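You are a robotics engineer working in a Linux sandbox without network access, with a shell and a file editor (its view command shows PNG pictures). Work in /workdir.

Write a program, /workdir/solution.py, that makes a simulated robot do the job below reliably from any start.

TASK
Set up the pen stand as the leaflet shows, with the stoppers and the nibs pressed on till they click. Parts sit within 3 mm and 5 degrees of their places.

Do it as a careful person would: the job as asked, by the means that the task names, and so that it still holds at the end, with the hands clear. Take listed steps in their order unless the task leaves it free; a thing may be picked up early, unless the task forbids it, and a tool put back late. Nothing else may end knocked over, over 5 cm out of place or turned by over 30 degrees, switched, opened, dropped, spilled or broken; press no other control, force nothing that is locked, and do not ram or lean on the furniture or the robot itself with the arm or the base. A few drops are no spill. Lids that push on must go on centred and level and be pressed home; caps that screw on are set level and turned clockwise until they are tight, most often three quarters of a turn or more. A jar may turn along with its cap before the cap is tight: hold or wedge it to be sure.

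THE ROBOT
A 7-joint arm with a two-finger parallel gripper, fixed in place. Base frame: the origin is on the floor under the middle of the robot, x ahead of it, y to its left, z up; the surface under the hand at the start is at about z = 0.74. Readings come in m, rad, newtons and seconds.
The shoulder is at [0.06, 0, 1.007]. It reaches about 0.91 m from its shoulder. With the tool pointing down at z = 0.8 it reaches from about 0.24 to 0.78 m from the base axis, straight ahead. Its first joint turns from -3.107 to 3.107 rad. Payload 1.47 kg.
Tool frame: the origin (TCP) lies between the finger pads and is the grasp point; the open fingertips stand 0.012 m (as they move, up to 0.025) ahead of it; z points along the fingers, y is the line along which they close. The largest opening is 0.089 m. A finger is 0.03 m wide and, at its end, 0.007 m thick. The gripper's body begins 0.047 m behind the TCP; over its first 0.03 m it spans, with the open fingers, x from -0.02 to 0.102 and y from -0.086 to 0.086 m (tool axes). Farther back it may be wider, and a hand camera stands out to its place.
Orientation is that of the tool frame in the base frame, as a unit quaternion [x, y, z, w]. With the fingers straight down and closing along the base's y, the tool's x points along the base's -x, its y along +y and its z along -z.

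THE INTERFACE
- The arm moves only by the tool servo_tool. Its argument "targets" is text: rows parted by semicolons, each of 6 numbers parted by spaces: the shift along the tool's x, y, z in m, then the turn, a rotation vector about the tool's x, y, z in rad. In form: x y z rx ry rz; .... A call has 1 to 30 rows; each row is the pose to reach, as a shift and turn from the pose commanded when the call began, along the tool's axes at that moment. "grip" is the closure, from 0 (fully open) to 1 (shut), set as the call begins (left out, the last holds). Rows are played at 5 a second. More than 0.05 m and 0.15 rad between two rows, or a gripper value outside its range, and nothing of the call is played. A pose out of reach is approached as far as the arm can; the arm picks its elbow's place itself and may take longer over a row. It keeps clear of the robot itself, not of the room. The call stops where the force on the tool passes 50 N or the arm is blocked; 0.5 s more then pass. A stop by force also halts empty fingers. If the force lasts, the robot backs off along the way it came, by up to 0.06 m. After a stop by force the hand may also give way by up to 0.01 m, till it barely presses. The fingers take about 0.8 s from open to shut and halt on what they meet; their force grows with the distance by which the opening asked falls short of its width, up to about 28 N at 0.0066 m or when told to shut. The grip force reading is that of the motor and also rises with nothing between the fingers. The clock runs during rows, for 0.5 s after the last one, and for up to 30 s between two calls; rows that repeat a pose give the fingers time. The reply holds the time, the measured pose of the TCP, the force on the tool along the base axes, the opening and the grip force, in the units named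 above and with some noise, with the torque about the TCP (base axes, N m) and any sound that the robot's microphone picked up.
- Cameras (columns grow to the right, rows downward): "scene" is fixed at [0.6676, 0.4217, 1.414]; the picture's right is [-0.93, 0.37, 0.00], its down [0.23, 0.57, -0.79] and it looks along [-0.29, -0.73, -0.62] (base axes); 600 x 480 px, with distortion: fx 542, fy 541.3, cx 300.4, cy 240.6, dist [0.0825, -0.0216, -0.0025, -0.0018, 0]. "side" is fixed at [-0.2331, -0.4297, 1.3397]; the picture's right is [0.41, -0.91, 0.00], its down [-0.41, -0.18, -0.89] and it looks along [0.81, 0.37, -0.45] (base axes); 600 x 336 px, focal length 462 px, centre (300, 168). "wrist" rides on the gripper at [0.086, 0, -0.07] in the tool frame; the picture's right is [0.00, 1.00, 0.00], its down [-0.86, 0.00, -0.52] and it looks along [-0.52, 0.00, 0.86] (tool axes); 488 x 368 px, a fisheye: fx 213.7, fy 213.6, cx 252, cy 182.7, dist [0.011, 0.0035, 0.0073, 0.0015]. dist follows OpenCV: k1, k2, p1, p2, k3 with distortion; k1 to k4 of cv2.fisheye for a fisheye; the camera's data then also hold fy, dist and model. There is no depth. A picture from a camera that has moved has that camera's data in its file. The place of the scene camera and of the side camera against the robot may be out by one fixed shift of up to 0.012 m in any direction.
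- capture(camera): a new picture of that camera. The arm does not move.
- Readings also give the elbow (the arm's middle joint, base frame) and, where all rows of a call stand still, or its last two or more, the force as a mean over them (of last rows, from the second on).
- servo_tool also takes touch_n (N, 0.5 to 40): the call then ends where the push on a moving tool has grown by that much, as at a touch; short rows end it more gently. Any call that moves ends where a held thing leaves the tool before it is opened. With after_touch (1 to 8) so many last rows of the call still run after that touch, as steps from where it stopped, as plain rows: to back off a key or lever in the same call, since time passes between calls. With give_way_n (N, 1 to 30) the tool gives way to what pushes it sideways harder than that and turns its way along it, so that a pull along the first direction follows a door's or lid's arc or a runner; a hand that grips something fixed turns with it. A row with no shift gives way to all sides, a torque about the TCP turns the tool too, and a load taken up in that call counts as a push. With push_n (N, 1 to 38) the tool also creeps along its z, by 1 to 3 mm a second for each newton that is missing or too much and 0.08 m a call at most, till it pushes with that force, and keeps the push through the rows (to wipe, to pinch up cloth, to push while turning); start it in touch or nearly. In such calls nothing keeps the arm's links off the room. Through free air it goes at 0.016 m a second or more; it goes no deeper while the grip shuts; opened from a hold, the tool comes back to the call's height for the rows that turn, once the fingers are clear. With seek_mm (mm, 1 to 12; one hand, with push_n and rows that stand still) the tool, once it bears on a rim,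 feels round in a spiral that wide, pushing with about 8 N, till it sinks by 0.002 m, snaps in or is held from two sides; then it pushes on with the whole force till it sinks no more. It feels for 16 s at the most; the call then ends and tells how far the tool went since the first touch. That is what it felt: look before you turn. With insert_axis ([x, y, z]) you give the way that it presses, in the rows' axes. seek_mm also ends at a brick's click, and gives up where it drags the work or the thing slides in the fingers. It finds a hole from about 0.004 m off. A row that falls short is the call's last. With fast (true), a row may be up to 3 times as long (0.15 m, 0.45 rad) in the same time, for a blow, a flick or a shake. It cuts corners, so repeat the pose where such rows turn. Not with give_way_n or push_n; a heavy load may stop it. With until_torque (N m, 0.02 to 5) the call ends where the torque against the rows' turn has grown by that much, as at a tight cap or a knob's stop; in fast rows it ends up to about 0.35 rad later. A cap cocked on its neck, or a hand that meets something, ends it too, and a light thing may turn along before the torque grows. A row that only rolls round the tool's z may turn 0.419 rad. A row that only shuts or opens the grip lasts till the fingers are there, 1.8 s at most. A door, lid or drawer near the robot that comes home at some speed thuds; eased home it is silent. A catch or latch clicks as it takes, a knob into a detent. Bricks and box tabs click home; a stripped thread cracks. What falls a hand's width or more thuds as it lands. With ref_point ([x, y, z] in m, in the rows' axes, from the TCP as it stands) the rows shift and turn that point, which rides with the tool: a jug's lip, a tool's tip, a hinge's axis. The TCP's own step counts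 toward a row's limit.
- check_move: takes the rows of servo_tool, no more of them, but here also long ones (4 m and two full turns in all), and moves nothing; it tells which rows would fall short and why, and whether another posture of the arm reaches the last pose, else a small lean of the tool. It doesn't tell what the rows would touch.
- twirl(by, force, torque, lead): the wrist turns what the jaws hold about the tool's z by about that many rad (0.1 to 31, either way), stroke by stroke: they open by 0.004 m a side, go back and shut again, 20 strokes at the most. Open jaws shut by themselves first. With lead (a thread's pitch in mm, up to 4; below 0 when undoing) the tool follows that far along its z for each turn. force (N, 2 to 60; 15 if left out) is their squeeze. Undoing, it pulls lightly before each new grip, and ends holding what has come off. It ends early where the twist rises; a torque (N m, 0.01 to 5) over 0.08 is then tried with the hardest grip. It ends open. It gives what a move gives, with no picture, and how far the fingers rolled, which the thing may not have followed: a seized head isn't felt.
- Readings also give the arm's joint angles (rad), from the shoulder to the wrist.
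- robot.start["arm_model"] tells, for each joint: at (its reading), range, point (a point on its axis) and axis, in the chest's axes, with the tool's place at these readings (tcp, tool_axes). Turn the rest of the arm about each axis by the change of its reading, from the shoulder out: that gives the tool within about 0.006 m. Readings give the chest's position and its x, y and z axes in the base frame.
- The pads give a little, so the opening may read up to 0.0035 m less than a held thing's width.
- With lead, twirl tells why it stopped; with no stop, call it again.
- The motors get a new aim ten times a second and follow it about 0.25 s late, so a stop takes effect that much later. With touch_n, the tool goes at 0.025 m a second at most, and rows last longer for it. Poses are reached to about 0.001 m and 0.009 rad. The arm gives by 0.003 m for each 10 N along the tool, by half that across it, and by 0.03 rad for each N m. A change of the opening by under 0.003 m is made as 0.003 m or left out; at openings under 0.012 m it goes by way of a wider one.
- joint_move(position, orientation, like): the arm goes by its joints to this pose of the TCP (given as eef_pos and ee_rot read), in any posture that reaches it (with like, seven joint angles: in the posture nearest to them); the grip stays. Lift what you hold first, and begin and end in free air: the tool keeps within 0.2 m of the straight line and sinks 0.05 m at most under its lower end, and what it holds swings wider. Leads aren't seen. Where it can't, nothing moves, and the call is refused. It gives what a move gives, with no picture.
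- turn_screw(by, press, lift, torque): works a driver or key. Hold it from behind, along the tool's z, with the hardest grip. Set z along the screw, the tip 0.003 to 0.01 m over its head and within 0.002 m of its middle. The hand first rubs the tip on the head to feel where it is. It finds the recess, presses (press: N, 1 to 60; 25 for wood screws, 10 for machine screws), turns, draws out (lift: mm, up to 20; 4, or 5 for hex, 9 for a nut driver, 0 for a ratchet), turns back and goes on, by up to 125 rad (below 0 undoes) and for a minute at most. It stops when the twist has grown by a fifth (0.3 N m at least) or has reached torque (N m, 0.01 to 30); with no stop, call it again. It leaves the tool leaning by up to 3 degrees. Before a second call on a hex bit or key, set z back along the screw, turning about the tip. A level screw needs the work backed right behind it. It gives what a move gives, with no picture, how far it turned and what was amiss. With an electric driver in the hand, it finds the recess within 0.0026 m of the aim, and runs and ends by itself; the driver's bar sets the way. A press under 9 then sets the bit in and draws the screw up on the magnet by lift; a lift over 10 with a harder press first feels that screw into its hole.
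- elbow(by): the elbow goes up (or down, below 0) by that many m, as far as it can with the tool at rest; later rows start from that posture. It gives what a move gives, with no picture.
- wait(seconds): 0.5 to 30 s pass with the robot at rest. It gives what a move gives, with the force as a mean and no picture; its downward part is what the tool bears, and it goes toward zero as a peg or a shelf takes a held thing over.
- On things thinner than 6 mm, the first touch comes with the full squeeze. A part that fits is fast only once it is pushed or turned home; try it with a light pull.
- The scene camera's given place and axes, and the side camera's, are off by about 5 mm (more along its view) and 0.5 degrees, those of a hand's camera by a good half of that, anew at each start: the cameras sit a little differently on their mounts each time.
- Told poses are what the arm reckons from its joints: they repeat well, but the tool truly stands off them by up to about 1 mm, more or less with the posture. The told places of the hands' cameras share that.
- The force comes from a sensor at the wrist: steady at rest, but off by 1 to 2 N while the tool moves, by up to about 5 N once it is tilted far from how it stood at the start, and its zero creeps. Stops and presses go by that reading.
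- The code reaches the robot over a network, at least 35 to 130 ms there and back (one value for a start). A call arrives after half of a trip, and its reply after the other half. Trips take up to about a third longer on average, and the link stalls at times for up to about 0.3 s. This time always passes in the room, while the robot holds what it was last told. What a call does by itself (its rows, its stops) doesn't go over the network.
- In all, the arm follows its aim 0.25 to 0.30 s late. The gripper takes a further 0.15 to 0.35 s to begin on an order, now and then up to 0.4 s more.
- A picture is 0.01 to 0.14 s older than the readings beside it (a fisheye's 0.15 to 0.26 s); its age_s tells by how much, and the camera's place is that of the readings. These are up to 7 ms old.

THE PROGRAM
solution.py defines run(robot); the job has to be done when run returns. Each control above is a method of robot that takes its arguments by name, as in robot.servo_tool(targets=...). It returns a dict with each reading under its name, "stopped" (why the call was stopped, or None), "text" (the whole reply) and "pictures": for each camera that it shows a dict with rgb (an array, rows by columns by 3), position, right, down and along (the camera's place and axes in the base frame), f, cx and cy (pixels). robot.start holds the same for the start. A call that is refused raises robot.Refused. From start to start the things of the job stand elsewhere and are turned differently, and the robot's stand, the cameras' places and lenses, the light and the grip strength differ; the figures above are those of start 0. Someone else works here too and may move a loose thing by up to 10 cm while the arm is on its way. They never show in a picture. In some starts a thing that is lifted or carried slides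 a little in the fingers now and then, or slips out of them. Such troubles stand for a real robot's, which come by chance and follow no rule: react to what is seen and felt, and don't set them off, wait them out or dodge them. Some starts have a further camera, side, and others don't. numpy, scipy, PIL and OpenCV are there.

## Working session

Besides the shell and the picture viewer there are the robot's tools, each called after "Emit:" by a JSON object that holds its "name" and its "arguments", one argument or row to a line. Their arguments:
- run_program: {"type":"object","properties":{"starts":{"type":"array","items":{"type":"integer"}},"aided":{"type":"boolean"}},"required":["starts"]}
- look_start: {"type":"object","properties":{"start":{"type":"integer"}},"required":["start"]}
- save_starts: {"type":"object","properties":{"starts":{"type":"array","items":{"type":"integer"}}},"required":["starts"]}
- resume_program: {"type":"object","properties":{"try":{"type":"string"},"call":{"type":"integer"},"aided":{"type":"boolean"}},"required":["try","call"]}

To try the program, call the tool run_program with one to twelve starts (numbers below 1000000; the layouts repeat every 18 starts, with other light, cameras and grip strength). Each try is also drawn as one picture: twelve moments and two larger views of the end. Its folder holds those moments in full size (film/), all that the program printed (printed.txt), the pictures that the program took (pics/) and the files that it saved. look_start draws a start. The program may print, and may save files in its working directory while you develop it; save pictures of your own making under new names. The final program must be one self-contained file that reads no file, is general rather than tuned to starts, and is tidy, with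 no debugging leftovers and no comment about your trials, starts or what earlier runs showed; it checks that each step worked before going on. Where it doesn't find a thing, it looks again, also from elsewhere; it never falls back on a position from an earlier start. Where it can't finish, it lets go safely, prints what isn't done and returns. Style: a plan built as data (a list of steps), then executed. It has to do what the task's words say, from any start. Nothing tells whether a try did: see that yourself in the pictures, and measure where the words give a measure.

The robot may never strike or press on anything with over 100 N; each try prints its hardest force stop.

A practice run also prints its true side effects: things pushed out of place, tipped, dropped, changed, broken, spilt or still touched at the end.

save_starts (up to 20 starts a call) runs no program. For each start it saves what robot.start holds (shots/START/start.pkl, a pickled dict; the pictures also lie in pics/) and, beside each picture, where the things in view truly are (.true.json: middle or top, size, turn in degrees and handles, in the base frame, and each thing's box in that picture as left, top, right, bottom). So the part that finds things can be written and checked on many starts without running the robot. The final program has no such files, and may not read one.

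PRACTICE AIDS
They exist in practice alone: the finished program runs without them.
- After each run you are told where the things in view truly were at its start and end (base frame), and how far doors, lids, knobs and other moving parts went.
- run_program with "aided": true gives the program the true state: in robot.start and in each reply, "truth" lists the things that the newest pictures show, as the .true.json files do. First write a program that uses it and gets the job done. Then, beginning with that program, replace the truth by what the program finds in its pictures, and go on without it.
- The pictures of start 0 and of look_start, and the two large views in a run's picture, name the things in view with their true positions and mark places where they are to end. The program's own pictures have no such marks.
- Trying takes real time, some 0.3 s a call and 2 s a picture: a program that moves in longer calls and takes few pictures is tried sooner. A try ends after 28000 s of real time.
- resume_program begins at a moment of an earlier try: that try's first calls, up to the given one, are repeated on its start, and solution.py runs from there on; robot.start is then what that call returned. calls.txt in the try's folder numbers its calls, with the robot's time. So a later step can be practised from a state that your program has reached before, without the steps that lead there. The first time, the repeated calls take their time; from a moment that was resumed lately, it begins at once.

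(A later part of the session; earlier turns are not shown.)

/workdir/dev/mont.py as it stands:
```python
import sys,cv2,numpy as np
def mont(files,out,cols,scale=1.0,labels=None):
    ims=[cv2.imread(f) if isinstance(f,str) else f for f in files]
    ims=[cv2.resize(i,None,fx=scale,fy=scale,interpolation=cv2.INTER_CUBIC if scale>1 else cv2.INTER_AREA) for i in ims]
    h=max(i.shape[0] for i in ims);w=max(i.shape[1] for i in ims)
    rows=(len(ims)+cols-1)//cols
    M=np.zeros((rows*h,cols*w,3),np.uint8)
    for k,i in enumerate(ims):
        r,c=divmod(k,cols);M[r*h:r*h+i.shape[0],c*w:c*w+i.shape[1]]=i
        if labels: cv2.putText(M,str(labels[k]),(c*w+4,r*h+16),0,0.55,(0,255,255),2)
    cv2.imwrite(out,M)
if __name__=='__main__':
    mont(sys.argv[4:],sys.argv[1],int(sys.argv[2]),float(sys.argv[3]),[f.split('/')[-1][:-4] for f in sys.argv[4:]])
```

```bash
cd /workdir && cat src/25_find.py
```

```text
# -------------------------------------------------------------- finding things

# How many there are of each part, and the tilts in degrees at which it can rest on a flat top.
STOCK = {'inkwell': 2, 'stopper': 2, 'black holder': 1, 'red holder': 1, 'nib': 2}
REST_TILTS = {'inkwell': (0, 76, 90, 180), 'stopper': (0, 51, 113, 180), 'black holder': (89,), 'red holder': (89,),
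              'nib': (0, 90)}
# How a part that falls on a hole or a peg may lodge there: its tilt, and how far its foot is ahead and raised (mm).
LODGINGS = {'inkwell': ((14, -1, 5), (28, -3, 9.5)), 'stopper': ((0, 4, 7), (0, 9, 7), (18, -2, 5), (38, -8, 9)),
            'black holder': ((2, 0, 0), (4, 0, 0)), 'red holder': ((2, 0, 0), (4, 0, 0)),
            'nib': ((9, 0, 0.5), (18, 0, 1))}
TELLTALE = {'inkwell': WHITE, 'stopper': BRASS, 'black holder': BLACK, 'red holder': RED, 'nib': BRASS}
# The contrasts with what lies behind it at which a part begins to show and at which it shows plainly.
CONTRASTS = {'inkwell': (0, 0.35), 'stopper': (0, 0.35), 'black holder': (-0.3, 0.1), 'red holder': (-0.1, 0.2),
             'nib': (0, 0.2)}
WORKSPACE = np.array([(0.22, -0.42), (1.0, 0.66)])
SURE = 0.34
# How well a thing's colours suit its pixels, how much better than what lies behind it,
# how much these pixels stand out from those round them, and how many they are.
Colours = namedtuple('Colours', 'suits contrast novelty pixels')
HALF_TURN = Pose(R=turn(np.pi * Z))
# How far from where it is expected an edge is looked for in each round of a fit, in pixels.
LONG_REACHES, SHORT_REACHES = (5, 3, 2, 1.5), (3, 2, 1.5, 1.5)
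FLAT = ([0.01, 0.01, 1e-5, 1e-4, 1e-4, 0.1], np.eye(3))
NEARLY_FLAT = ([0.01, 0.01, 3e-4, 2e-3, 2e-3, 0.1], np.eye(3))
COCKED = ([3 * MM, 3 * MM, 1 * MM, 0.02, 0.02, 1e-4], np.eye(3))
NUDGES = [Pose(side * way * far, turn(yaw * DEG * Z)) for far, yaw in ((10 * MM, 0), (15 * MM, 3), (15 * MM, -3))
          for way in (X, Y) for side in (-1, 1)]


def floor_at(points, things):
    """The height of the flat top under each point."""
    height = np.full(points.shape[:-1], TABLE_Z)
    for thing in things:
        if thing.kind in ('board', 'base', 'block'):
            box, local = thing.solids[thing.kind == 'base'], thing.pose.local(points)
            over = (np.abs(local[..., :2]) < box.high[:2]).all(-1)
            height = np.where(over, np.maximum(height, thing.pose.p[2] + box.high[2]), height)
    return height


def resting(kind, middle, tilt, bearing, floor):
    """A part at rest with its middle over a point, its top leaning by tilt towards the bearing."""
    part = Thing(kind, Pose(R=turn(bearing * Z) @ turn(tilt * Y) @ turn(90 * DEG * Z)))
    radii, heights = part.solids[0].rz.T
    lowest = np.min(heights * np.cos(tilt) - radii * abs(np.sin(tilt)))
    part.pose = Pose([*(middle[:2] - part.middle[:2]), floor - lowest], part.pose.R)
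    return part


def leeway(part):
    """How far a part at rest may be from where it is thought to be, as fit() takes it."""
    if 5 * DEG < part.pose.tilt < 42 * DEG:
        return COCKED
    if part.standing:
        return [3 * MM, 3 * MM, 2e-4, 2e-3, 2e-3, 0.05 if part.kind == 'nib' else 1e-4], np.eye(3)
    across = unit(np.cross(Z, part.pose.axis))
    height, tip = (0.05 * MM, 1e-3) if part.kind in RACK else (1 * MM, 0.03)
    return [3 * MM, 3 * MM, height, 1e-3, tip, 0.1], np.stack([np.cross(across, Z), across, Z], 1)


def seat_leeway(part):
    """A pen holder has play in its socket, and a nib rides on it."""
    shift, lean = {'nib': (1, 0.02), 'black holder': (0.5, 0.02), 'red holder': (0.5, 0.02)}.get(part.kind, (1, 2e-3))
    return [shift * MM, shift * MM, 2e-4, lean, lean, 0.05 if part.kind == 'nib' else 1e-4], np.eye(3)


def nudges_of(part):
    """Small moves, in its own frame, from which to fit a part anew."""
    if part.standing:
        return [Pose(way * 2.5 * MM) for way in ring_of(4)]
    middle, up = part.pose.local(part.middle), Z @ part.pose.R
    across = unit(np.cross(up, Z))
    if 'holder' in part.kind:
        return [Pose((along * Z + aside * across) * MM) for along in (0, -3, 3) for aside in (0, -2.5, 2.5)][1:]
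    if part.kind == 'nib':
        shifts, turns = (0, -4, 4), [turn(swing * DEG * up) @ spin for swing in (0, 180) for spin in SPINS[::18]]
    else:
        shifts, turns = (0, -2.5, 2.5, -5, 5), [turn(tip * DEG * across) for tip in (0, -14, 14)]
    return [Pose(middle + along * MM * Z, R) @ Pose(-middle) for along in shifts for R in turns][1:]


def search_face(views, kind, places, height):
    """The best of the places (x, y, yaw) for a thing that shows a large face of one stuff."""
    box = MODELS[kind][kind in ('board', 'base')]
    span = box.high - box.low
    shares = grid(np.linspace(0, 1, 6), np.linspace(0, 1, 6))
    rim = shares[(np.abs(shares - 0.5) == 0.5).any(1)]
    across = [0, 2] if kind == 'leaflet' else [0, 1]
    probes = np.tile(box.high, (len(shares) + len(rim), 1))
    probes[:, across] = box.low[across] + np.vstack([8 * MM + shares * (span[across] - 16 * MM),
                                                     -10 * MM + rim * (span[across] + 20 * MM)])
    probes = box.frame(probes) + height * Z
    weights = np.r_[np.full(len(shares), 1 / len(shares)), np.full(len(rim), -1 / len(rim))]
    grounds = [stuff for stuff in (GREEN, LEATHER) if stuff != box.stuff]
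    maps = [(view.matches[..., box.stuff] - view.matches[..., grounds].max(-1)) * view.clear for view in views]

    def merit(places):
        c, s = np.cos(places[:, 2:]), np.sin(places[:, 2:])
        points = np.stack([places[:, :1] + c * probes[:, 0] - s * probes[:, 1],
                           places[:, 1:2] + s * probes[:, 0] + c * probes[:, 1], 0 * c + probes[:, 2]], -1)
        return sum(image[view.cells(points)] for view, image in zip(views, maps)) @ weights / len(views)

    merits = merit(places)
    places = np.array([places[np.argmax(merits - 9 * (places[:, 2] != yaw))] for yaw in np.unique(places[:, 2])])
    for step, keep in ((10 * MM, 12), (5 * MM, 4), (2.5 * MM, 2)):
        best = places[np.argsort(-merit(places))[:keep]]
        places = (best[:, None] + grid(*[np.arange(-2, 3)] * 3) * (step, step, 6 * step)).reshape(-1, 3)
    merits = merit(places)
    x, y, yaw = places[merits.argmax()]
    return Thing(kind, Pose((x, y, height), turn(yaw * Z))) if merits.max() > 0.25 else None


def refit(thing, views, others, sigma, nudges, reaches=LONG_REACHES, enough=0.8, margin=0.03):
    """Fit the thing from its pose and from nudged ones, and keep the best. Returns the share of edges found."""
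    start, best, first = thing.pose, (-1, thing.pose), -1
    for nudge in (Pose(), *nudges):
        thing.pose = start @ nudge
        share = fit(views, [thing], [sigma], [t for t in others if t is not thing], reaches)[0]
        if share > max(best[0], first + margin):
            best = share, thing.pose
        first = share if first < 0 else first
        if share > enough:
            break
    share, thing.pose = best
    return share


class Patch:
    """The pixels round a ball in one view, with how much better each stuff suits them than what lies behind."""

    def __init__(self, view, middle, radius, others, across=36):
        self.view, self.eye = view, view.pose.p
        reach = view.focal[0] * 1.15 * radius / max(norm(middle - self.eye), 1.5 * radius)
        self.step = max(1, int(2 * reach / across))
        offsets = np.arange(-int(reach / self.step) - 1, int(reach / self.step) + 2) * self.step
        self.width = len(offsets)
        pixels = np.round(view.project(middle)).astype(int) + grid(offsets, offsets)
        self.rays = view.rays(pixels)
        self.depth, behind = cast([*others, view.hand], self.eye, self.rays)
        columns, rows = np.clip(pixels, 0, view.size - 1).T
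        self.open = view.inside(pixels, 2)
        self.rgb, self.matches = view.rgb[rows, columns].reshape(self.width, -1, 3), view.matches[rows, columns]
        before = np.where(behind == PAPER, 0.85, self.matches[np.arange(len(pixels)), behind])
        self.gains = (self.matches - before[:, None]) * self.open[:, None]

    def cover(self, thing):
        """The pixels that the thing would fill, and with what."""
        depth, stuff = cast([thing], self.eye, self.rays)
        k = np.flatnonzero((stuff != GREEN) & (depth < self.depth + 1 * MM) & self.open)
        return k, stuff[k]

    def novelty(self, k):
        """For these pixels: how much they differ from their surroundings, from 0 to 1."""
        mask = np.isin(np.arange(self.width ** 2), k).reshape(self.width, -1).astype(np.uint8)
        mask = cv2.dilate(mask, np.ones((3, 3)), iterations=1 + (self.step == 1))
        filled = cv2.inpaint(self.rgb.astype(np.uint8), mask, 2, cv2.INPAINT_TELEA).astype(np.float32)
        return np.clip(norm((tones(filled) - tones(self.rgb)) / (0.1, 0.2, 0.3)).ravel()[k] - 0.5, 0, 1)

    def slid(self, thing, shifts):
        """The gain in pixels for the thing moved by each of the shifts."""
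        k, stuff = self.cover(thing)
        moves = self.view.project(thing.middle + shifts) - self.view.project(thing.middle)
        moves = np.round(moves / self.step).astype(int)
        i, j = (np.clip(a + b[:, None], 0, self.width - 1) for a, b in zip(np.divmod(k, self.width), moves.T))
        return self.gains[i * self.width + j, stuff].sum(1) * self.step ** 2


def colour_check(thing, views, others):
    """What the pixels that the thing would fill say about it."""
    total, count = np.zeros(3), 0
    for view in views:
        if view.inside(view.project(thing.middle), -20):
            patch = Patch(view, thing.middle, 1.1 * thing.radius, [t for t in others if t is not thing], 60)
            k, stuff = patch.cover(thing)
            total += np.sum([patch.matches[k, stuff], patch.gains[k, stuff], patch.novelty(k)], 1) * patch.step ** 2
            count += len(k) * patch.step ** 2
    return Colours(*total / max(count, 1), count)


def table_top(views):
    """The outline of the table's top, as far as it shows."""
    points = grid(*(np.arange(a - 0.1, b + 0.1, 0.01) for a, b in WORKSPACE.T), [TABLE_Z])
    seen = np.array([view.clear[view.cells(points)] for view in views])
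    votes = np.array([view.matches[..., GREEN][view.cells(points)] > 0.9 for view in views])
    green = ((votes & seen).sum(0) > 0.6 * seen.sum(0)).reshape(len(np.unique(points[:, 0])), -1)
    green = cv2.morphologyEx(green.astype(np.uint8), cv2.MORPH_OPEN, np.ones((3, 3)))
    return cv2.convexHull(points[green.ravel() > 0, :2].astype(np.float32))


def within(outline, points):
    """How far the points lie inside a convex outline."""
    corners = outline.reshape(-1, 2)
    inward = unit(np.roll(corners, -1, 0) - corners) @ [(0, 1), (-1, 0)]
    return (points[:, :2] @ inward.T - dot(corners, inward)).min(1)


def peaks(points, level, apart, count):
    """The points of the highest levels, each some way from the others."""
    order, found = np.argsort(-level)[:np.sum(level > 0.03)], []
    while len(order) and len(found) < count:
        found.append(points[order[0]])
        order = order[norm(points[order] - found[-1]) > apart]
    return np.reshape(found, (-1, 3))


def spots(views, kind, things, table, count):
    """Places where the pictures show a part's colour and the known things don't account for it."""
    radius = MODELS[kind][0].high[0]
    cell = min(radius / 2, 4 * MM)
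    board = next(t for t in things if t.kind == 'board')
    axes = [np.arange(max(a, c - 0.4), min(b, c + 0.4), cell) for (a, b), c in zip(WORKSPACE.T, board.pose.p)]
    points = grid(*axes, [TABLE_Z])
    points[:, 2] = floor_at(points, things) + 0.85 * radius
    possible = within(table, points) > 0
    outside = (np.abs(board.pose.local(points)) - board.solids[0].high)[:, :2].max(1)
    weights = np.where(np.abs(outside) < 7 * MM, 0.3, np.interp(outside, (0.05, 0.15), (1, 0.3)))
    for leaflet in (t for t in things if t.kind == 'leaflet'):
        possible &= (np.abs(leaflet.pose.local(points)[:, :2] - (0, 0.2)) > (0.22, 0.2)).any(1)
    gain, seen = np.zeros(len(points)), np.zeros(len(points))
    for view in views:
        cells = view.cells(points)
        matches, clear = view.matches[cells], view.clear[cells]
        k = np.flatnonzero(possible & clear & (matches[:, TELLTALE[kind]] > 0.5))
        lines = points[k] - view.pose.p
        depth, behind = cast(things, view.pose.p, unit(lines))
        known = np.where(behind == PAPER, 0.9, np.maximum(matches[k, behind], 0.7 * matches[k, WOOD]))
        gain[k] += np.maximum(matches[k, TELLTALE[kind]] - known, 0) * (depth > norm(lines))
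        seen += clear
    level = (weights * gain / (seen + 0.5)).reshape(len(axes[0]), -1)
    return peaks(points, gaussian_filter(level, max(radius / 2, 4 * MM) / cell).ravel(), 25 * MM, count)


def apartness(part, others):
    """1 for a part that lies clear of the fixtures, down to 0 for one that would be sunk in one of them."""
    skin = part.pose(part.solids[0].skin(3 * MM))
    sunk = np.any([t.distance(skin) < -2 * MM for t in others if t.kind in ('board', 'base', 'block')], 0)
    return np.clip(1.2 - 6 * sunk.mean(), 0, 1)


def nearest_views(views, point):
    showing = [view for view in views if view.clear[view.cells(point)]]
    return sorted(showing, key=lambda view: norm(view.pose.p - point))[:4]


def part_guesses(views, kind, things, table, count):
    """For each spot, the poses at rest that suit the pictures best; things may be added between the spots."""
    shifts, radius = grid(*[np.linspace(-10, 10, 11) * MM] * 2, [0]), Thing(kind, Pose()).radius + 10 * MM
    for spot in spots(views, kind, things, table, count):
        patches = [Patch(view, spot, radius, things, 48) for view in nearest_views(views, spot)]
        rivals = []
        for floor in np.unique(floor_at(spot + ring_of(8) * 15 * MM, things)):
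            borne = (floor_at((spot + shifts)[:, None] + ring_of(4) * 3 * MM, things) == floor).any(1)
            for tilt in (90,) if kind == 'nib' else REST_TILTS[kind]:
                guesses = []
                for bearing in np.arange(0, 360, 15 if tilt % 180 else 360):
                    part = resting(kind, spot, tilt * DEG, bearing * DEG, floor)
                    gains = borne * sum(patch.slid(part, shifts) for patch in patches)
                    guesses.append((gains.max(), Thing(kind, part.pose.shifted(shifts[gains.argmax()]))))
                guesses.sort(key=lambda guess: -guess[0])
                rivals += guesses[:1] + [g for g in guesses if angle(g[1].pose.axis, guesses[0][1].pose.axis) > 0.8][:1]
        rivals.sort(key=lambda rival: -rival[0])
        yield [part for gain, part in rivals[:8] if gain >= 0.6 * rivals[0][0]] or [rivals[0][1]]


def backdrop(view, things, table):
    """For each pixel, the depth and the stuff of what is known there; off the table the depth is 0."""
    pixels = np.stack(np.meshgrid(*(np.arange(0.5, n, 2) for n in view.size)), -1)
    rays = view.rays(pixels).reshape(-1, 3)
    depth, behind = cast(things, view.pose.p, rays)
    depth[within(table, view.pose.p + depth[:, None] * rays) < 0] = 0
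    return [image.reshape(pixels.shape[:2]).repeat(2, 0).repeat(2, 1)[:view.size[1], :view.size[0]]
            for image in (depth, behind)]


def standing_nibs(views, things, table, count):
    """Nibs that stand anywhere, each with how sure that is.

    Upright, a nib mirrors what it stands on, and shows only by being yellower than that.
    """
    cell, board = 2 * MM, next(t for t in things if t.kind == 'board')
    axes = [c + np.arange(-0.33, 0.33, cell) for c in board.pose.p[:2]]
    feet = grid(*axes, [TABLE_Z])
    feet[:, 2] = floor_at(feet, things)
    points = feet + np.outer((4, 13, 22, 31), MM * Z)[:, None]
    votes, seen = np.zeros((2, *points.shape[:2]))
    for view in views:
        depth, behind = backdrop(view, things, table)
        cells, yellow = view.cells(points), cv2.dilate(np.uint8(np.isin(behind, (BRASS, DARK_WOOD))), np.ones((4, 4)))
        shown = view.clear[cells] & (depth[cells] > norm(points - view.pose.p))
        shown = shown * np.where(yellow[cells], 0.25, 1)
        votes += view.glints[cells] * shown * (yellow[cells] == 0)
        seen += shown
    level = gaussian_filter((np.sqrt(votes / (seen + 0.7)).mean(0) ** 2).reshape(len(axes[0]), -1), 0.7).ravel()
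    for foot in peaks(feet, level * (level > 0.35), 12 * MM, count):
        nib = Thing('nib', Pose(foot))
        near = nearest_views(views, nib.middle)
        refit(nib, near, things, leeway(nib), [Pose(R=R) for R in SPINS[4::4]], SHORT_REACHES, enough=1, margin=0)
        yield confirm(nib, near, things) * np.interp(level[norm(feet - foot).argmin()], (0.2, 0.55), (0, 1.15)), nib


def rod_guesses(views, kind, things, table, count):
    """Poses for a pen holder that lies or leans anywhere.

    They are lines through the places where the pictures agree on the colours of its shaft and its ferrule.
    """
    cell, board = 4 * MM, next(t for t in things if t.kind == 'board')
    axes = [*(c + np.arange(-0.36, 0.36, cell) for c in board.pose.p[:2]), TABLE_Z + np.arange(4 * MM, 0.165, cell)]
    points, shape = grid(*axes).astype(np.float32), tuple(map(len, axes))
    votes, seen = np.zeros((2, len(points))), np.zeros(len(points))
    for view in views:
        depth, behind = backdrop(view, things, table)
        known = np.take_along_axis(view.matches, behind[..., None], -1)
        gains = view.matches - np.where(behind[..., None] == PAPER, 0.85, known)
        cells = view.cells(points)
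        shown = view.clear[cells] & (depth[cells] > norm(points - view.pose.p))
        votes += [cv2.morphologyEx(gains[..., stuff].clip(0), cv2.MORPH_CLOSE, np.ones((4, 4)))[cells] * shown
                  for stuff in (TELLTALE[kind], BRASS)]
        seen += shown
    levels = [gaussian_filter(level, 0.7) - gaussian_filter(level, (3, 3, 0))
              for level in (votes * (seen > 2) / (seen + 1.5)).reshape(2, *shape)]
    shafts, ferrules = (peaks(points, level.ravel(), 5 * MM, most) for level, most in zip(levels, (300, 60)))
    lines = (ferrules[:, None] - shafts).reshape(-1, 3)
    apt = np.abs(norm(lines) - 0.07) < 0.04
    ways, starts = unit(lines[apt]), ferrules.repeat(len(shafts), 0)[apt]
    steps = np.arange(-32, 7) * cell
    where = np.moveaxis((starts[:, None] + steps[:, None] * ways[:, None] - points[0]) / cell, -1, 0)
    shaft, ferrule = (map_coordinates(level, where, order=1).cumsum(1) for level in levels)
    merits = (shaft[:, 26:-5] - shaft[:, :-31]).clip(0) * (0.2 + ferrule[:, 31:] - ferrule[:, 26:-5])
    feet, merits = starts + (steps[merits.argmax(1), None] + cell / 2) * ways, merits.max(1)
    merits[np.minimum(feet, feet + 0.125 * ways)[:, 2] < TABLE_Z] = 0
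    for _ in range(count):
        if len(merits) and merits.max() > 0.1:
            k = merits.argmax()
            merits[(norm(feet - feet[k]) < 25 * MM) & (ways @ ways[k] > 0.95)] = 0
            rod = Thing(kind, Pose(feet[k], turn(between(Z, ways[k]))))
            nudges, sigma = [Pose(2.5 * MM * way) for way in ring_of(4)], ([3 * MM] * 3 + [0.05] * 3, np.eye(3))
            refit(rod, nearest_views(views, rod.middle), things, sigma, nudges, SHORT_REACHES)
            yield [sunk(rod, things)]


def sunk(rod, things):
    """The pen holder as it comes to rest on the flat tops, where that is about as it is seen."""
    heights, radii = np.arange(0, 121, 2) * MM, rod.solids[0].rz[1:7]
    poses = [Pose(rod.middle, turn(tip * DEG * unit(np.cross(Z, rod.pose.axis)))) @ rod.pose.shifted(-rod.middle)
             for tip in np.arange(-7, 7.1, 0.25)]
    spines = np.array([pose(heights[:, None] * Z) for pose in poses])
    undersides = spines[..., 2] - np.sin(rod.pose.tilt) * np.interp(heights, *radii.T[::-1])
    lifts = (floor_at(spines, things) - undersides).max(1)
    k = lifts.argmin()
    return Thing(rod.kind, poses[k].shifted(lifts[k] * Z)) if 0 < k < len(poses) - 1 and abs(lifts[k]) < 4 * MM else rod


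def make_out(rivals, views, others):
    """How sure it is that one of these guesses at a part is right, and that part, fitted to the pictures."""
    views = nearest_views(views, rivals[0].middle)
    if len(views) < 2:
        return 0, None
    part = likeliest(rivals, views, others)

    def plainness():
        colours = colour_check(part, views, others)
        shows = np.interp(colours.contrast, CONTRASTS[part.kind], (0, 1))
        return apartness(part, others) * np.sqrt(colours.suits) * shows

    return (confirm(part, views, others) * plainness(), part) if plainness() > 0.1 else (0, None)


def sightings(views, kind, things, table, count):
    """Loose parts of a kind that the pictures may show, each with how sure that is."""
    if kind == 'nib':
        yield from standing_nibs(views, things, table, count)
    for rivals in (rod_guesses if 'holder' in kind else part_guesses)(views, kind, things, table, count):
        yield make_out(rivals, views, things)


def likeliest(rivals, views, others):
    """Fit rival guesses at one part; returns the one that accounts for most in the pictures."""
    def merit(part):
        edges = fit(views, [part], [leeway(part)], others, SHORT_REACHES)[0]
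        colours = colour_check(part, views, others)
        return colours.contrast * colours.pixels * edges * apartness(part, others)

    return max(rivals, key=merit)


def confirm(part, views, others, seated=False):
    """Fit a part where it is expected; returns how sure it is that the part is there, from 0 to 1."""
    others = [thing for thing in others if thing is not part]
    facings = [Pose(R=R) for R in SPINS[9::9] if part.kind == 'nib']
    sigma, nudges = (seat_leeway(part), facings) if seated else (leeway(part), nudges_of(part))
    if part.kind == 'nib' and not part.standing:
        part.pose, nudges = likeliest([Thing('nib', part.pose @ n) for n in (Pose(), *nudges)], views, others).pose, ()
    edges = refit(part, views, others, sigma, nudges, SHORT_REACHES)
    colours = colour_check(part, views, others)
    return edges * np.sqrt(colours.suits) * colours.novelty * np.clip(1 + seated * colours.contrast, 0, 1)


def confirm_lodged(part, views, others, seated=False):
    """Like confirm(), for a part in a hole or on a peg; one that has fallen there may be cocked."""
    others, place = [thing for thing in others if thing is not part], part.pose
    sure = confirm(part, views, others, seated)
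    if sure > 0.55 or sure < 0.1 and colour_check(part, views, others).contrast < 0.1:
        return sure
    rival = Thing(part.kind, place)
    leans = [Pose((ahead * way + raised * Z) * MM, turn(tilt * DEG * np.cross(Z, way)))
             for tilt, ahead, raised in LODGINGS[part.kind] for way in ring_of(10)]
    refit(rival, nearest_views(views, part.middle), others, COCKED, leans, SHORT_REACHES)
    rival_sure = confirm(rival, views, others)
    if rival_sure < sure + 0.08 or norm((rival.middle - place.p)[:2]) > 14 * MM:
        return sure
    part.pose = rival.pose
    return rival_sure


def follow_slide(part, view, others, pads, swings):
    """Fit a held part, which may have slid down between the pads or swung about them; says if it shows well enough."""
    down, pivot, hinge = -Z @ part.pose.R, part.pose.local(pads.p), pads.R[:, 1] @ part.pose.R
    moves = [*grid((2.5, 5, 7.5, 10), [0]), *grid((0, 3, -3), (4, -4, 8, -8, 12, -12, 16, -16) * swings)]
    nudges = [Pose(pivot + by * MM * down, turn(tip * DEG * hinge)) @ Pose(-pivot) for by, tip in moves]
    across = unit(np.cross(pads.R[:, 1], Z))
    aside, swing, margin = (1.5 * MM, 0.03, 0.2) if swings else (0.25 * MM, 0.002, 0.15)
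    sigma = [aside, 0.25 * MM, 1 * MM, 0.002, swing, 0.002], np.stack([across, np.cross(Z, across), Z], 1)
    return refit(part, [view], others, sigma, nudges, SHORT_REACHES, 0.9 - margin, margin) > 0.4
```

```bash
cd /workdir && cat runs/035_start287/printed.txt | head -40; echo ----; cat runs/035_start288/printed.txt | head -40; echo ---; head -30 runs/036_start289/printed.txt; ls runs | tail -8
```

```text
Looking again: the nib is no longer between the fingers
Looking again: the nib is not where it was
Looking again: the nib is not where it was
Looking again: the right nib is not seen in its place
Looking again: the nib is no longer between the fingers
Not done: right nib
----
Looking again: the inkwell is no longer between the fingers
Looking again: the stopper is not where it was
Looking again: the nib is no longer between the fingers
Looking again: no nib can be reached
Looking again: no nib can be reached
Looking again: the nib is no longer between the fingers
Looking again: no nib can be reached
Looking again: no nib can be reached
Not done: right nib
---
Looking again: the stopper is no longer between the fingers
Looking again: the nib is no longer between the fingers
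Looking again: the right nib is not seen in its place
Looking again: the red holder is not where it was
Looking again: the red holder is not where it was
Looking again: the red holder is not where it was
Not done: right nib
035_start289
035_start290
035_start291
036_start287
036_start288
036_start289
037_start287
038_start287
```

```bash
cd /workdir && cat dev/tr.sh; grep -n "line_up right nib" runs/03[678]_*/trace.txt | head; echo; awk '/> choose right nib/{f=1} f' runs/038_start287/trace.txt | grep -v "colour\|capture\|refit" | cut -c1-170 | head -90
```

```text
#!/bin/bash
# compact trace
grep -vE '^ *(colour|hold|> (check_surr|inspect_|release|seat_held|advance))|capture' runs/$1/trace.txt | cut -c1-${2:-150}
runs/036_start287/trace.txt:701:  > line_up right nib (627.5 242.3 924.1)t180 cpu461
runs/036_start288/trace.txt:1020:  > line_up right nib (525.6 -87.3 923.8)t180 cpu760
runs/036_start289/trace.txt:642:  > line_up right nib (628.9 215.5 923.6)t180 cpu411
runs/036_start289/trace.txt:744:  > line_up right nib (619.3 235.7 911.8)t90 cpu466
runs/036_start289/trace.txt:928:  > line_up right nib (610.0 226.4 916.5)t90 cpu599
runs/036_start289/trace.txt:981:  > line_up right nib (619.5 235.3 916.9)t90 cpu641
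runs/036_start289/trace.txt:1030:  > line_up right nib (613.6 230.8 916.7)t90 cpu683
runs/038_start287/trace.txt:1372:  > line_up right nib (616.0 262.2 912.2)t90 cpu1357
runs/038_start287/trace.txt:1534:  > line_up right nib (615.5 262.6 911.0)t90 cpu1460
runs/038_start287/trace.txt:1585:  > line_up right nib (615.4 262.2 911.2)t90 cpu1496

 > choose right nib cpu1339
  = nib@(573.5 149.6 753.7) t90.0 h-133 [err(0.5 -0.4 -0.3) t90 y-40] T(cost 25.3 pick (574.9 151.0 775.7)t180 place (616.5 262.0 911.4)t90 goal (635.5 251.3 894.3)t0 w8.
 > take nib@(573.5 149.6 753.7) t90.0 h-133 [err(0.5 -0.4 -0.3) t90 y-40] T(cost 25.3 pick (574.9 151.0 775.7)t180 place (616.5 262.0 911.4)t90 goal (635.5 251.3 894.3)t0
  #460 t1657 r1 grip=0.775 (757.7 266.3 978.0) lean29 j(-0.1 0.5 1.1 2.0) F(-0.5 -0.7 0.9) gap20.1 gf0  
  #461 t1663 r30  (575.0 150.6 947.4) lean0 j(0.1 -0.0 1.1 -0.5) F(-0.4 -0.4 1.1) gap20.1 gf0  
  #462 t1665 r6  (574.8 152.1 820.6) lean0 j(0.1 -0.1 0.8 -0.5) F(-0.6 -0.7 0.8) gap20.1 gf0  
  confirm 0.62 
  > check_surroundings  cpu1352
  #464 t1667 r3  (573.6 150.6 800.6) lean0 j(0.1 -0.1 0.7 -0.5) F(-0.9 -0.6 0.9) gap20.1 gf0  
  #465 t1669 r6 touch_n=4 (573.6 149.7 776.2) lean0 j(0.1 -0.1 0.7 -0.5) F(-0.6 -0.6 0.8) gap20.1 gf0  
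  #466 t1670 r1 grip=1 (573.5 149.7 776.2) lean0 j(0.1 -0.1 0.7 -0.5) F(-0.6 -0.7 0.9) gap8.1 gf28  
  #467 t1672 r6  (574.2 150.4 821.0) lean0 j(0.1 -0.1 0.8 -0.5) F(-0.7 -0.7 0.6) gap8.1 gf28  
  > inspect_hold  cpu1356
   hold (17.9 0.0 22.5) (-1.000 -0.000 0.001) nib@(573.5 149.5 798.5) t90.0 h-132 [err(0.5 0.5 -0.5) t92 y-43]
  = True
  hold (17.9 0.0 22.5) (-1.000 -0.000 0.001) nib@(573.5 149.5 798.5) t90.0 h-132 [err(0.5 0.5 -0.5) t92 y-43]
> advance right nib cpu1357
 > seat_held right nib (616.0 262.2 912.2)t90 cpu1357
  > line_up right nib (616.0 262.2 912.2)t90 cpu1357
   #469 t1679 r30  (599.1 220.1 956.8) lean58 j(0.2 -1.4 1.0 -0.6) F(-0.8 -0.8 0.6) gap8.1 gf28  
   #470 t1682 r15  (616.2 261.8 957.4) lean90 j(0.2 -1.8 1.5 -0.7) F(-1.0 -0.9 0.8) gap8.1 gf28  
   > inspect_hold  cpu1367
    hold (17.9 0.0 22.5) (-1.000 -0.000 0.001) nib@(635.9 250.9 958.4) t0.5 h-119 [err(0.9 -0.1 0.4) t2 y77]
   > inspect_carrier right nib  cpu1368
    confirm 0.58 
   > check_surroundings  cpu1368
   #472 t1684 r7 touch_n=2 (613.1 264.6 932.7) lean90 j(0.2 -1.8 1.5 -0.6) F(-0.9 -1.0 0.9) gap8.1 gf28  
   > inspect_hold  cpu1370
    hold (17.9 0.0 22.5) (-1.000 -0.000 0.001) nib@(632.8 253.7 933.7) t0.5 h-119 [err(0.8 -0.3 0.7) t2 y77]
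   > inspect_carrier right nib  cpu1370
    confirm 0.61 e0.62 red holder@(632.6 252.5 838.1) t0.8 h-169 [err(-1.4 1.5 -0.9) t1 y96]
   = (613.6 263.9 912.1)t90
  > insert right nib (613.6 263.9 912.1)t90 cpu1371
   #474 t1686 r2  (613.5 263.3 932.8) lean90 j(0.1 -1.8 1.5 -0.6) F(-0.8 -0.8 0.8) gap8.1 gf28  
   #475 t1687 r2  (613.5 263.4 932.8) lean90 j(0.1 -1.8 1.5 -0.6) F(-0.8 -0.9 0.7) gap8.1 gf28  
   #476 t1688 r2  (614.2 264.9 932.9) lean90 j(0.1 -1.8 1.5 -0.6) F(-0.8 -0.8 0.8) gap8.1 gf28  
   #477 t1689 r10 touch_n=2 (613.5 264.3 921.2) lean90 j(0.1 -1.8 1.5 -0.6) F(-0.8 -0.9 1.4) gap8.1 gf28 stopped in row 6: the force on the tool changed by as much as was
   #478 t1690 r2  (613.2 264.0 931.1) lean90 j(0.1 -1.8 1.5 -0.6) F(-0.6 -0.9 0.7) gap8.1 gf28  
   #479 t1691 r2  (614.8 263.6 931.3) lean90 j(0.1 -1.8 1.5 -0.6) F(-0.6 -0.9 0.6) gap8.1 gf28  
   #480 t1692 r2  (613.7 262.5 930.8) lean89 j(0.1 -1.8 1.5 -0.6) F(-0.7 -0.8 0.9) gap8.1 gf28  
   #481 t1693 r2  (613.5 263.6 931.3) lean89 j(0.1 -1.8 1.5 -0.6) F(-0.9 -0.8 0.5) gap8.1 gf28  
   #482 t1695 r10 touch_n=2 (614.2 263.1 921.1) lean90 j(0.1 -1.8 1.5 -0.6) F(-0.7 -0.8 1.6) gap8.1 gf28 stopped in row 6: the force on the tool changed by as much as was
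   #483 t1696 r2  (613.6 263.0 931.4) lean89 j(0.1 -1.8 1.5 -0.6) F(-0.8 -0.8 0.8) gap8.1 gf28  
   #484 t1697 r2  (613.1 263.3 931.2) lean90 j(0.1 -1.8 1.5 -0.6) F(-0.6 -0.8 0.9) gap8.1 gf28  
   #485 t1698 r2  (612.2 263.1 931.4) lean90 j(0.1 -1.8 1.5 -0.6) F(-0.6 -0.6 1.1) gap8.1 gf28  
   #486 t1700 r10 touch_n=2 (612.6 263.3 921.4) lean90 j(0.1 -1.8 1.5 -0.6) F(-0.7 -0.9 1.7) gap8.1 gf28 stopped in row 6: the force on the tool changed by as much as was
   #487 t1700 r2  (612.6 263.1 931.0) lean89 j(0.1 -1.8 1.5 -0.6) F(-0.4 -0.9 0.8) gap8.1 gf27  
   #488 t1701 r2  (615.5 265.1 931.4) lean90 j(0.1 -1.8 1.5 -0.6) F(-0.7 -0.8 0.8) gap8.1 gf28  
   #489 t1702 r2  (615.0 264.7 931.7) lean90 j(0.1 -1.8 1.5 -0.6) F(-0.7 -0.8 0.9) gap8.1 gf28  
   #490 t1704 r10 touch_n=2 (614.9 264.5 921.2) lean90 j(0.1 -1.8 1.5 -0.6) F(-0.8 -1.0 1.1) gap8.1 gf28 stopped in row 6: the force on the tool changed by as much as was
   #491 t1705 r2  (614.5 264.5 931.2) lean90 j(0.1 -1.8 1.5 -0.6) F(-0.7 -0.9 0.7) gap8.1 gf28  
   #492 t1706 r2  (612.0 264.6 931.3) lean90 j(0.1 -1.8 1.5 -0.6) F(-0.6 -0.8 0.7) gap8.1 gf28  
   #493 t1707 r2  (612.3 265.1 931.3) lean90 j(0.1 -1.8 1.5 -0.6) F(-0.8 -0.9 1.1) gap8.1 gf27  
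   #494 t1709 r10 touch_n=2 (612.8 264.6 921.2) lean90 j(0.1 -1.8 1.5 -0.6) F(-0.5 -0.9 1.4) gap8.1 gf28 stopped in row 6: the force on the tool changed by as much as was
   #495 t1710 r2  (612.6 264.7 931.1) lean90 j(0.1 -1.8 1.5 -0.6) F(-0.6 -0.9 0.8) gap8.1 gf28  
   #496 t1711 r2  (614.0 265.7 932.0) lean90 j(0.1 -1.8 1.5 -0.6) F(-0.7 -0.8 0.8) gap8.1 gf28  
   #497 t1713 r10 touch_n=2 (614.0 266.5 912.4) lean90 j(0.1 -1.8 1.5 -0.6) F(-0.6 -0.8 1.6) gap8.1 gf28 stopped in row 9: the force on the tool changed by as much as was
  > release  cpu1394
   #498 t1714 r1 grip=0.843 (613.3 266.3 912.0) lean90 j(0.1 -1.8 1.5 -0.6) F(-0.3 -1.2 1.2) gap14.4 gf0  ['heard: thud']
   #499 t1716 r6  (613.7 266.1 957.8) lean90 j(0.1 -1.8 1.5 -0.7) F(-0.5 -1.2 0.9) gap14.4 gf0  ['heard: thud']
   = nib@(633.8 255.7 913.4) t0.4 h-119 [err(1.8 1.7 -19.6) t2 y77]
  > check_seated right nib nib@(633.8 255.7 913.4) t0.4 h-119 [err(1.8 1.7 -19.6) t2 y77] cpu1396
   confirm 0.01 
   !  the right nib is not seen in its place
  !  the right nib is not seen in its place
 !  the right nib is not seen in its place
> recover  cpu1397
 #501 t1717 r1 grip=0.775 (613.7 266.1 957.5) lean90 j(0.1 -1.8 1.5 -0.7) F(-0.5 -1.2 1.0) gap20.4 gf0  
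 #502 t1719 r6  (613.4 266.0 1002.6) lean90 j(0.1 -1.8 1.5 -0.8) F(-0.7 -0.9 0.8) gap20.4 gf0  
> survey 10 cpu1398
 #503 t1725 r30  (476.1 126.0 1069.3) lean11 j(-0.2 -0.2 1.2 -2.4) F(-0.6 -1.1 0.7) gap20.4 gf0  
 #504 t1727 r7  (449.8 99.9 1070.2) lean0 j(-0.3 -0.1 1.4 -2.6) F(-0.4 -0.7 0.6) gap20.4 gf0  
 #506 t1730 r1 grip=0 (449.8 100.0 1070.1) lean0 j(-0.3 -0.1 1.4 -2.6) F(-0.4 -0.8 0.6) gap88.8 gf0  
 #507 t1732 r12  (628.9 143.8 964.0) lean0 j(-0.3 0.1 1.2 -2.5) F(-0.3 -0.6 1.0) gap88.8 gf0  
 #509 t1737 r19  (629.4 263.7 964.2) lean0 j(-0.5 0.3 1.3 -1.0) F(-0.5 -0.9 1.0) gap88.8 gf0  
 #510 t1738 relbow by=0.2 (629.3 263.6 964.2) lean0 j(-0.3 0.2 1.3 -0.9) F(-0.6 -0.6 0.7) gap88.8 gf0  
 #512 t1742 r17  (629.4 144.0 965.6) lean0 j(-0.7 0.3 1.3 0.6) F(-0.6 -0.9 0.9) gap88.8 gf0  
 #513 t1743 relbow by=0.2 (629.3 144.3 965.7) lean0 j(-0.4 0.2 1.2 0.7) F(-0.6 -1.0 1.0) gap88.8 gf0  
 #515 t1747 r17  (629.3 263.5 965.2) lean0 j(-0.6 0.3 1.3 2.2) F(-0.6 -0.9 0.9) gap88.8 gf0  
 #516 t1748 relbow by=0.2 (629.4 263.3 965.6) lean0 j(-0.4 0.2 1.3 2.3) F(-0.8 -0.6 0.6) gap88.8 gf0  
 confirm 0.50 e0.69 inkwell@(716.2 314.4 775.9) t0.1 h-169 [err(0.2 0.4 0.9) t1 y-100]
 confirm 0.51 e0.70 inkwell@(716.3 314.4 775.1) t0.8 h-169 [err(0.3 0.4 0.1) t1 y-100]
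 confirm 0.52 e0.69 inkwell@(657.5 303.0 776.0) t0.1 h-169 [err(0.5 0.0 -0.0) t1 y174]
 confirm 0.52 e0.68 inkwell@(657.4 303.0 775.8) t0.5 h-169 [err(0.4 0.0 -0.2) t1 y174]
 confirm 0.72 e0.75 stopper@(716.4 314.6 799.3) t0.1 h-169 [err(-0.6 0.6 1.3) t1 y-109]
 confirm 0.79 e0.81 stopper@(657.5 303.3 799.5) t0.1 h-169 [err(-0.5 0.3 -0.5) t1 y15]
 confirm 0.70 e0.74 black holder@(759.6 276.8 837.8) t0.7 h-169 [err(-0.4 0.8 1.8) t1 y142]
 confirm 0.72 e0.79 red holder@(634.3 251.7 838.1) t0.8 h-169 [err(0.3 0.7 -0.9) t1 y96]
 confirm 0.62 e0.66 nib@(761.1 277.3 912.9) t0.7 h-125 [err(0.1 1.3 1.9) t1 y-142]
 confirm 0.16 e0.42 nib@(634.9 253.9 913.2) t0.6 h11 [err(-126.1 -22.1 2.2) t1 y-142]
```

```bash
cd /workdir && sed -n '740,790p;926,945p' runs/036_start289/trace.txt | cut -c1-175; cat dev/p1.py
```

```text
  = True
  hold (17.2 -0.0 22.5) (-1.000 0.000 -0.005) nib@(458.3 57.1 788.5) t89.9 h-141 [err(-1.7 -0.9 -1.5) t90 y-52]
> advance right nib cpu465
 > seat_held right nib (619.3 235.7 911.8)t90 cpu466
  > line_up right nib (619.3 235.7 911.8)t90 cpu466
   #273 t491 r30  (598.5 213.7 957.4) lean82 j(0.1 -1.3 1.8 -0.9) F(0.2 0.4 0.2) gap4.4 gf25  
   #274 t492 r5  (619.0 235.0 956.8) lean90 j(0.0 -1.3 1.9 -0.9) F(-0.1 -0.2 0.1) gap4.4 gf25  
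   > inspect_hold  cpu473
    #275 capture
    hold (17.2 -0.0 22.5) (-1.000 0.000 -0.005) nib@(628.3 214.6 958.4) t0.3 h25 [err(17.3 -39.4 4.4) t6 y37]
   > inspect_carrier right nib  cpu474
    refit 0.75 moved(0.4 0.1 -0.0) base@(659.8 151.4 753.0) t0.1 h90
    refit 0.68 moved(-0.0 0.0 -0.1) red holder@(629.2 215.7 838.4) t0.5 h90 [err(0.2 -0.3 0.4) t0 y105]
    colour red holder 0.98 0.98 1.00 3350
    confirm 0.68 
   > check_surroundings  cpu474
   #276 t494 r6 touch_n=2 (619.2 236.2 932.5) lean90 j(0.0 -1.3 1.9 -0.9) F(0.0 0.0 0.5) gap4.4 gf26  
   > inspect_hold  cpu476
    #277 capture
    hold (17.2 -0.0 22.5) (-1.000 0.000 -0.005) nib@(628.7 215.9 934.3) t0.2 h25 [err(17.7 -39.1 5.3) t5 y38]
   > inspect_carrier right nib  cpu476
    confirm 0.65 e0.67 red holder@(629.2 215.4 838.4) t0.8 h90 [err(0.2 -0.6 0.4) t0 y105]
   = (619.4 236.4 911.8)t90
  > insert right nib (619.4 236.4 911.8)t90 cpu477
   #278 t496 r2  (619.4 236.4 932.4) lean89 j(0.0 -1.3 1.9 -0.9) F(-0.1 -0.1 0.5) gap4.4 gf25  
   #279 t498 r10 touch_n=2 (619.9 236.5 918.3) lean90 j(0.0 -1.3 1.9 -0.9) F(0.0 -0.3 0.9) gap4.4 gf25 stopped in row 7: the force on the tool changed by as much as was aske 
   #280 t498 r2  (619.7 236.6 930.4) lean90 j(0.0 -1.3 1.9 -0.9) F(-0.3 0.3 0.4) gap4.4 gf25  
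   #281 t500 r2  (618.5 236.1 930.1) lean90 j(0.0 -1.3 1.9 -0.9) F(-0.4 0.1 0.3) gap4.4 gf26  
   #282 t501 r10 touch_n=2 (618.8 236.0 918.4) lean90 j(0.0 -1.3 1.9 -0.9) F(0.0 -0.3 0.9) gap4.4 gf25 stopped in row 7: the force on the tool changed by as much as was aske 
   #283 t502 r2  (618.7 235.9 930.3) lean90 j(0.0 -1.3 1.9 -0.9) F(-0.3 0.0 0.3) gap4.4 gf26  
   #284 t503 r2  (618.8 238.2 930.4) lean90 j(0.0 -1.3 1.9 -0.9) F(-0.3 0.0 0.4) gap4.4 gf25  
   #285 t504 r2  (619.0 238.0 930.0) lean90 j(0.0 -1.3 1.9 -0.9) F(0.0 -0.1 0.5) gap4.4 gf26  
   #286 t506 r10 touch_n=2 (619.3 238.0 918.3) lean90 j(0.0 -1.3 1.9 -0.9) F(-0.2 -0.1 1.2) gap4.4 gf25 stopped in row 7: the force on the tool changed by as much as was aske 
   #287 t507 r2  (619.2 237.8 929.8) lean90 j(-0.0 -1.3 1.9 -0.9) F(0.0 0.2 -0.1) gap4.4 gf26  
   #288 t508 r2  (620.5 234.8 930.7) lean90 j(-0.0 -1.3 1.9 -0.9) F(-0.2 0.2 0.5) gap4.4 gf26  
   #289 t510 r10 touch_n=2 (620.3 234.7 918.4) lean89 j(0.0 -1.3 1.9 -0.9) F(-0.2 0.0 1.3) gap4.4 gf25 stopped in row 6: the force on the tool changed by as much as was aske 
   #290 t511 r2  (620.4 234.6 930.0) lean90 j(-0.0 -1.3 1.9 -0.9) F(0.0 -0.2 0.4) gap4.4 gf26  
   #291 t512 r2  (617.9 237.4 930.7) lean90 j(-0.0 -1.3 1.9 -0.9) F(0.0 -0.3 0.7) gap4.4 gf26  
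   #292 t513 r2  (617.7 237.3 929.5) lean89 j(0.0 -1.3 1.9 -0.9) F(-0.1 -0.2 0.2) gap4.4 gf25  
   #293 t514 r2  (618.2 236.4 930.7) lean90 j(-0.0 -1.3 1.9 -0.9) F(-0.2 -0.2 0.2) gap4.4 gf25  
   #294 t516 r10 touch_n=2 (618.3 236.5 918.3) lean90 j(-0.0 -1.3 1.9 -0.9) F(-0.2 0.3 1.5) gap4.4 gf25 stopped in row 7: the force on the tool changed by as much as was aske 
   #295 t517 r2  (618.1 236.6 929.8) lean90 j(-0.0 -1.3 1.9 -0.9) F(-0.3 0.2 0.7) gap4.4 gf25  
   #296 t518 r2  (620.9 237.7 930.2) lean89 j(-0.0 -1.3 1.9 -0.9) F(-0.3 0.1 0.7) gap4.4 gf26  
   #297 t518 r2  (621.3 236.8 930.5) lean90 j(-0.0 -1.3 1.9 -0.9) F(0.1 -0.2 0.3) gap4.4 gf25  
   #298 t520 r10 touch_n=2 (621.1 236.5 918.4) lean90 j(-0.0 -1.3 1.9 -0.9) F(-0.4 -0.1 0.8) gap4.4 gf25 stopped in row 7: the force on the tool changed by as much as was aske
   #299 t521 r2  (621.0 236.6 930.3) lean89 j(-0.0 -1.3 1.9 -0.9) F(-0.1 0.0 0.7) gap4.4 gf25  
   #300 t522 r2  (618.8 234.4 930.3) lean90 j(-0.0 -1.3 1.9 -0.9) F(-0.2 -0.1 0.3) gap4.4 gf25  
   #301 t524 r10 touch_n=2 (618.6 234.4 918.3) lean90 j(-0.0 -1.3 1.9 -0.9) F(-0.4 0.0 1.2) gap4.4 gf25 stopped in row 6: the force on the tool changed by as much as was aske 
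   #302 t525 r2  (618.8 234.4 930.4) lean90 j(-0.0 -1.3 1.9 -0.9) F(-0.2 0.2 0.2) gap4.4 gf25  
   #303 t526 r2  (620.3 237.7 929.8) lean90 j(-0.0 -1.3 1.9 -0.9) F(-0.3 0.0 0.3) gap4.4 gf25  
   #304 t527 r2  (621.3 238.3 930.8) lean90 j(-0.0 -1.3 1.9 -0.9) F(-0.2 -0.1 0.4) gap4.4 gf25  
> advance right nib cpu599
 > seat_held right nib (610.0 226.4 916.5)t90 cpu599
  > line_up right nib (610.0 226.4 916.5)t90 cpu599
   #362 t638 r30  (598.5 250.2 961.0) lean45 j(-0.2 -0.9 0.8 -0.1) F(0.2 0.1 0.4) gap8.1 gf28  
   #363 t643 r23  (609.9 226.4 961.3) lean90 j(-0.3 -1.7 1.3 -0.6) F(-0.3 0.2 0.6) gap8.1 gf28  
   > inspect_hold  cpu611
    #364 capture
    hold (22.0 -0.0 22.3) (-1.000 0.000 -0.002) nib@(629.2 215.3 958.3) t0.1 h-30 [err(1.2 -1.7 0.3) t0 y18]
   > inspect_carrier right nib  cpu612
    refit 0.00 moved(0.0 0.0 0.0) base@(659.7 151.4 752.9) t0.0 h90
    refit 0.62 moved(-0.0 -0.1 -0.2) red holder@(629.8 215.0 838.2) t0.2 h90 [err(-0.2 -1.0 0.2) t0 y104]
    confirm 0.00 
    !  the red holder is not where it was
   !  the red holder is not where it was
  !  the red holder is not where it was
 !  the red holder is not where it was
> recover  cpu612
 #365 t645 r6  (609.6 226.6 1006.6) lean90 j(-0.3 -1.7 1.3 -0.7) F(-0.2 -0.2 0.1) gap8.1 gf28  
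> survey 4 cpu613
 #366 t652 r30  (577.2 108.4 1007.3) lean0 j(-0.4 0.1 1.3 -2.5) F(0.3 0.2 -0.3) gap8.1 gf28  
from lib import *
run=sys.argv[1]; V=load_run(run); ims=[]
for n in map(int,sys.argv[2:]):
    im=V[n].rgb[...,::-1].astype(np.uint8).copy(); cv2.putText(im,str(n),(5,20),0,.6,(0,255,255),2); ims.append(im)
while len(ims)%2: ims.append(ims[0]*0)
cv2.imwrite('/tmp/p.png',cv2.resize(np.vstack([np.hstack(ims[k:k+2]) for k in range(0,len(ims),2)]),None,fx=1.3,fy=1.3,interpolation=cv2.INTER_CUBIC))
```

```bash
cd /workdir && timeout 120 python3 dev/p1.py 036_start289 275 277 364 && cat dev/lib.py | head -40
```

```text
import glob,sys,pickle,os
sys.path.insert(0,'/workdir/dev')
for f in sorted(glob.glob('/workdir/src/*.py')): exec(compile(open(f).read(),f,'exec'))
from mont import mont
np.set_printoptions(precision=4,suppress=True,linewidth=170)
def wrap(a): return (a+np.pi)%(2*np.pi)-np.pi
def truth_things(tr):
    out=[]
    for t in tr:
        n=t['name']; k={'slate stand base':'base','brown desk board':'board','nib block':'block','china inkwell':'inkwell','brass stopper':'stopper','black pen holder':'black holder','red pen holder':'red holder','gilt nib':'nib','leaflet':'leaflet'}.get(n)
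        if not k: continue
        R=turn(Z*t['yaw']*DEG); p=np.array(t['centre'])-Z*t['size'][2]/2
        if k=='leaflet': p=p-R[:,1]*0.0925
        th=Thing(k,Pose(p,R)); th.truth=t; out.append(th)
    return out
def load_views(run,mount=None):
    L=pickle.load(open(f'/workdir/runs/{run}/log.pkl','rb')); L=[c for c in L if c.get('cam')=='wrist']
    cam=Camera(); cam.mount=mount[0] if mount else Pose()
    A=np.vstack([np.hstack([c['R'],np.eye(3)]) for c in L]); b=np.concatenate([c['position']-c['p'] for c in L])
    x=np.linalg.solve(A.T@A+np.diag([0,0,0,1,1,1])*0.04+1e-9*np.eye(6),A.T@b)
    V=[]
    for c in L:
        R=Rotation.from_matrix(np.stack([c['right'],c['down'],c['along']],1)).as_matrix()
        v=View(c,Pose(c['position']-x[3:],R),cam,Pose(c['p'],c['R']),c['gap']); v.tag=c['tag']; v.truth=c['truth']; v.c=c; V.append(v)
    return V,x
def overlay(v,things,scale=2,box=None,others=()):
    im=cv2.resize(v.rgb[...,::-1].astype(np.uint8),None,fx=scale,fy=scale,interpolation=cv2.INTER_CUBIC)
    for t in things:
        P,T=v.visible_edges(t,[o for o in [*things,*others] if o is not t])
        for q in v.project(P): cv2.circle(im,tuple(np.round(((q+.5)*scale-.5)*8).astype(int)),6,(0,255,0) if t.kind not in('board',) else (255,0,255),-1,cv2.LINE_AA,3)
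    if box is not None:
        c=(v.project(box[0])*scale).astype(int); h=box[1]*scale
        im=cv2.copyMakeBorder(im,h,h,h,h,0)[max(c[1],0):c[1]+2*h,max(c[0],0):c[0]+2*h]
    return im
def load_run(run):
    D=pickle.load(open(f'/workdir/runs/{run}/shots.pkl','rb')); L=D['log']
    cam=Camera(); cam.mount=Pose(*D['mount']); cam.tint=D['tint']
    A=np.vstack([np.hstack([c['R'],np.eye(3)]) for c in L]); b=np.concatenate([c['position']-Pose(c['p'],c['R'])(CAMERA.p) for c in L])
    x=np.linalg.solve(A.T@A+np.diag([.5,.5,.5,.05,.05,.05]),A.T@b); V={}
    import json; files=sorted(glob.glob(f'/workdir/runs/{run}/pics/*_wrist.png'),key=lambda f:int(f.split('/')[-1].split('_')[0]))[-len(L):]
```

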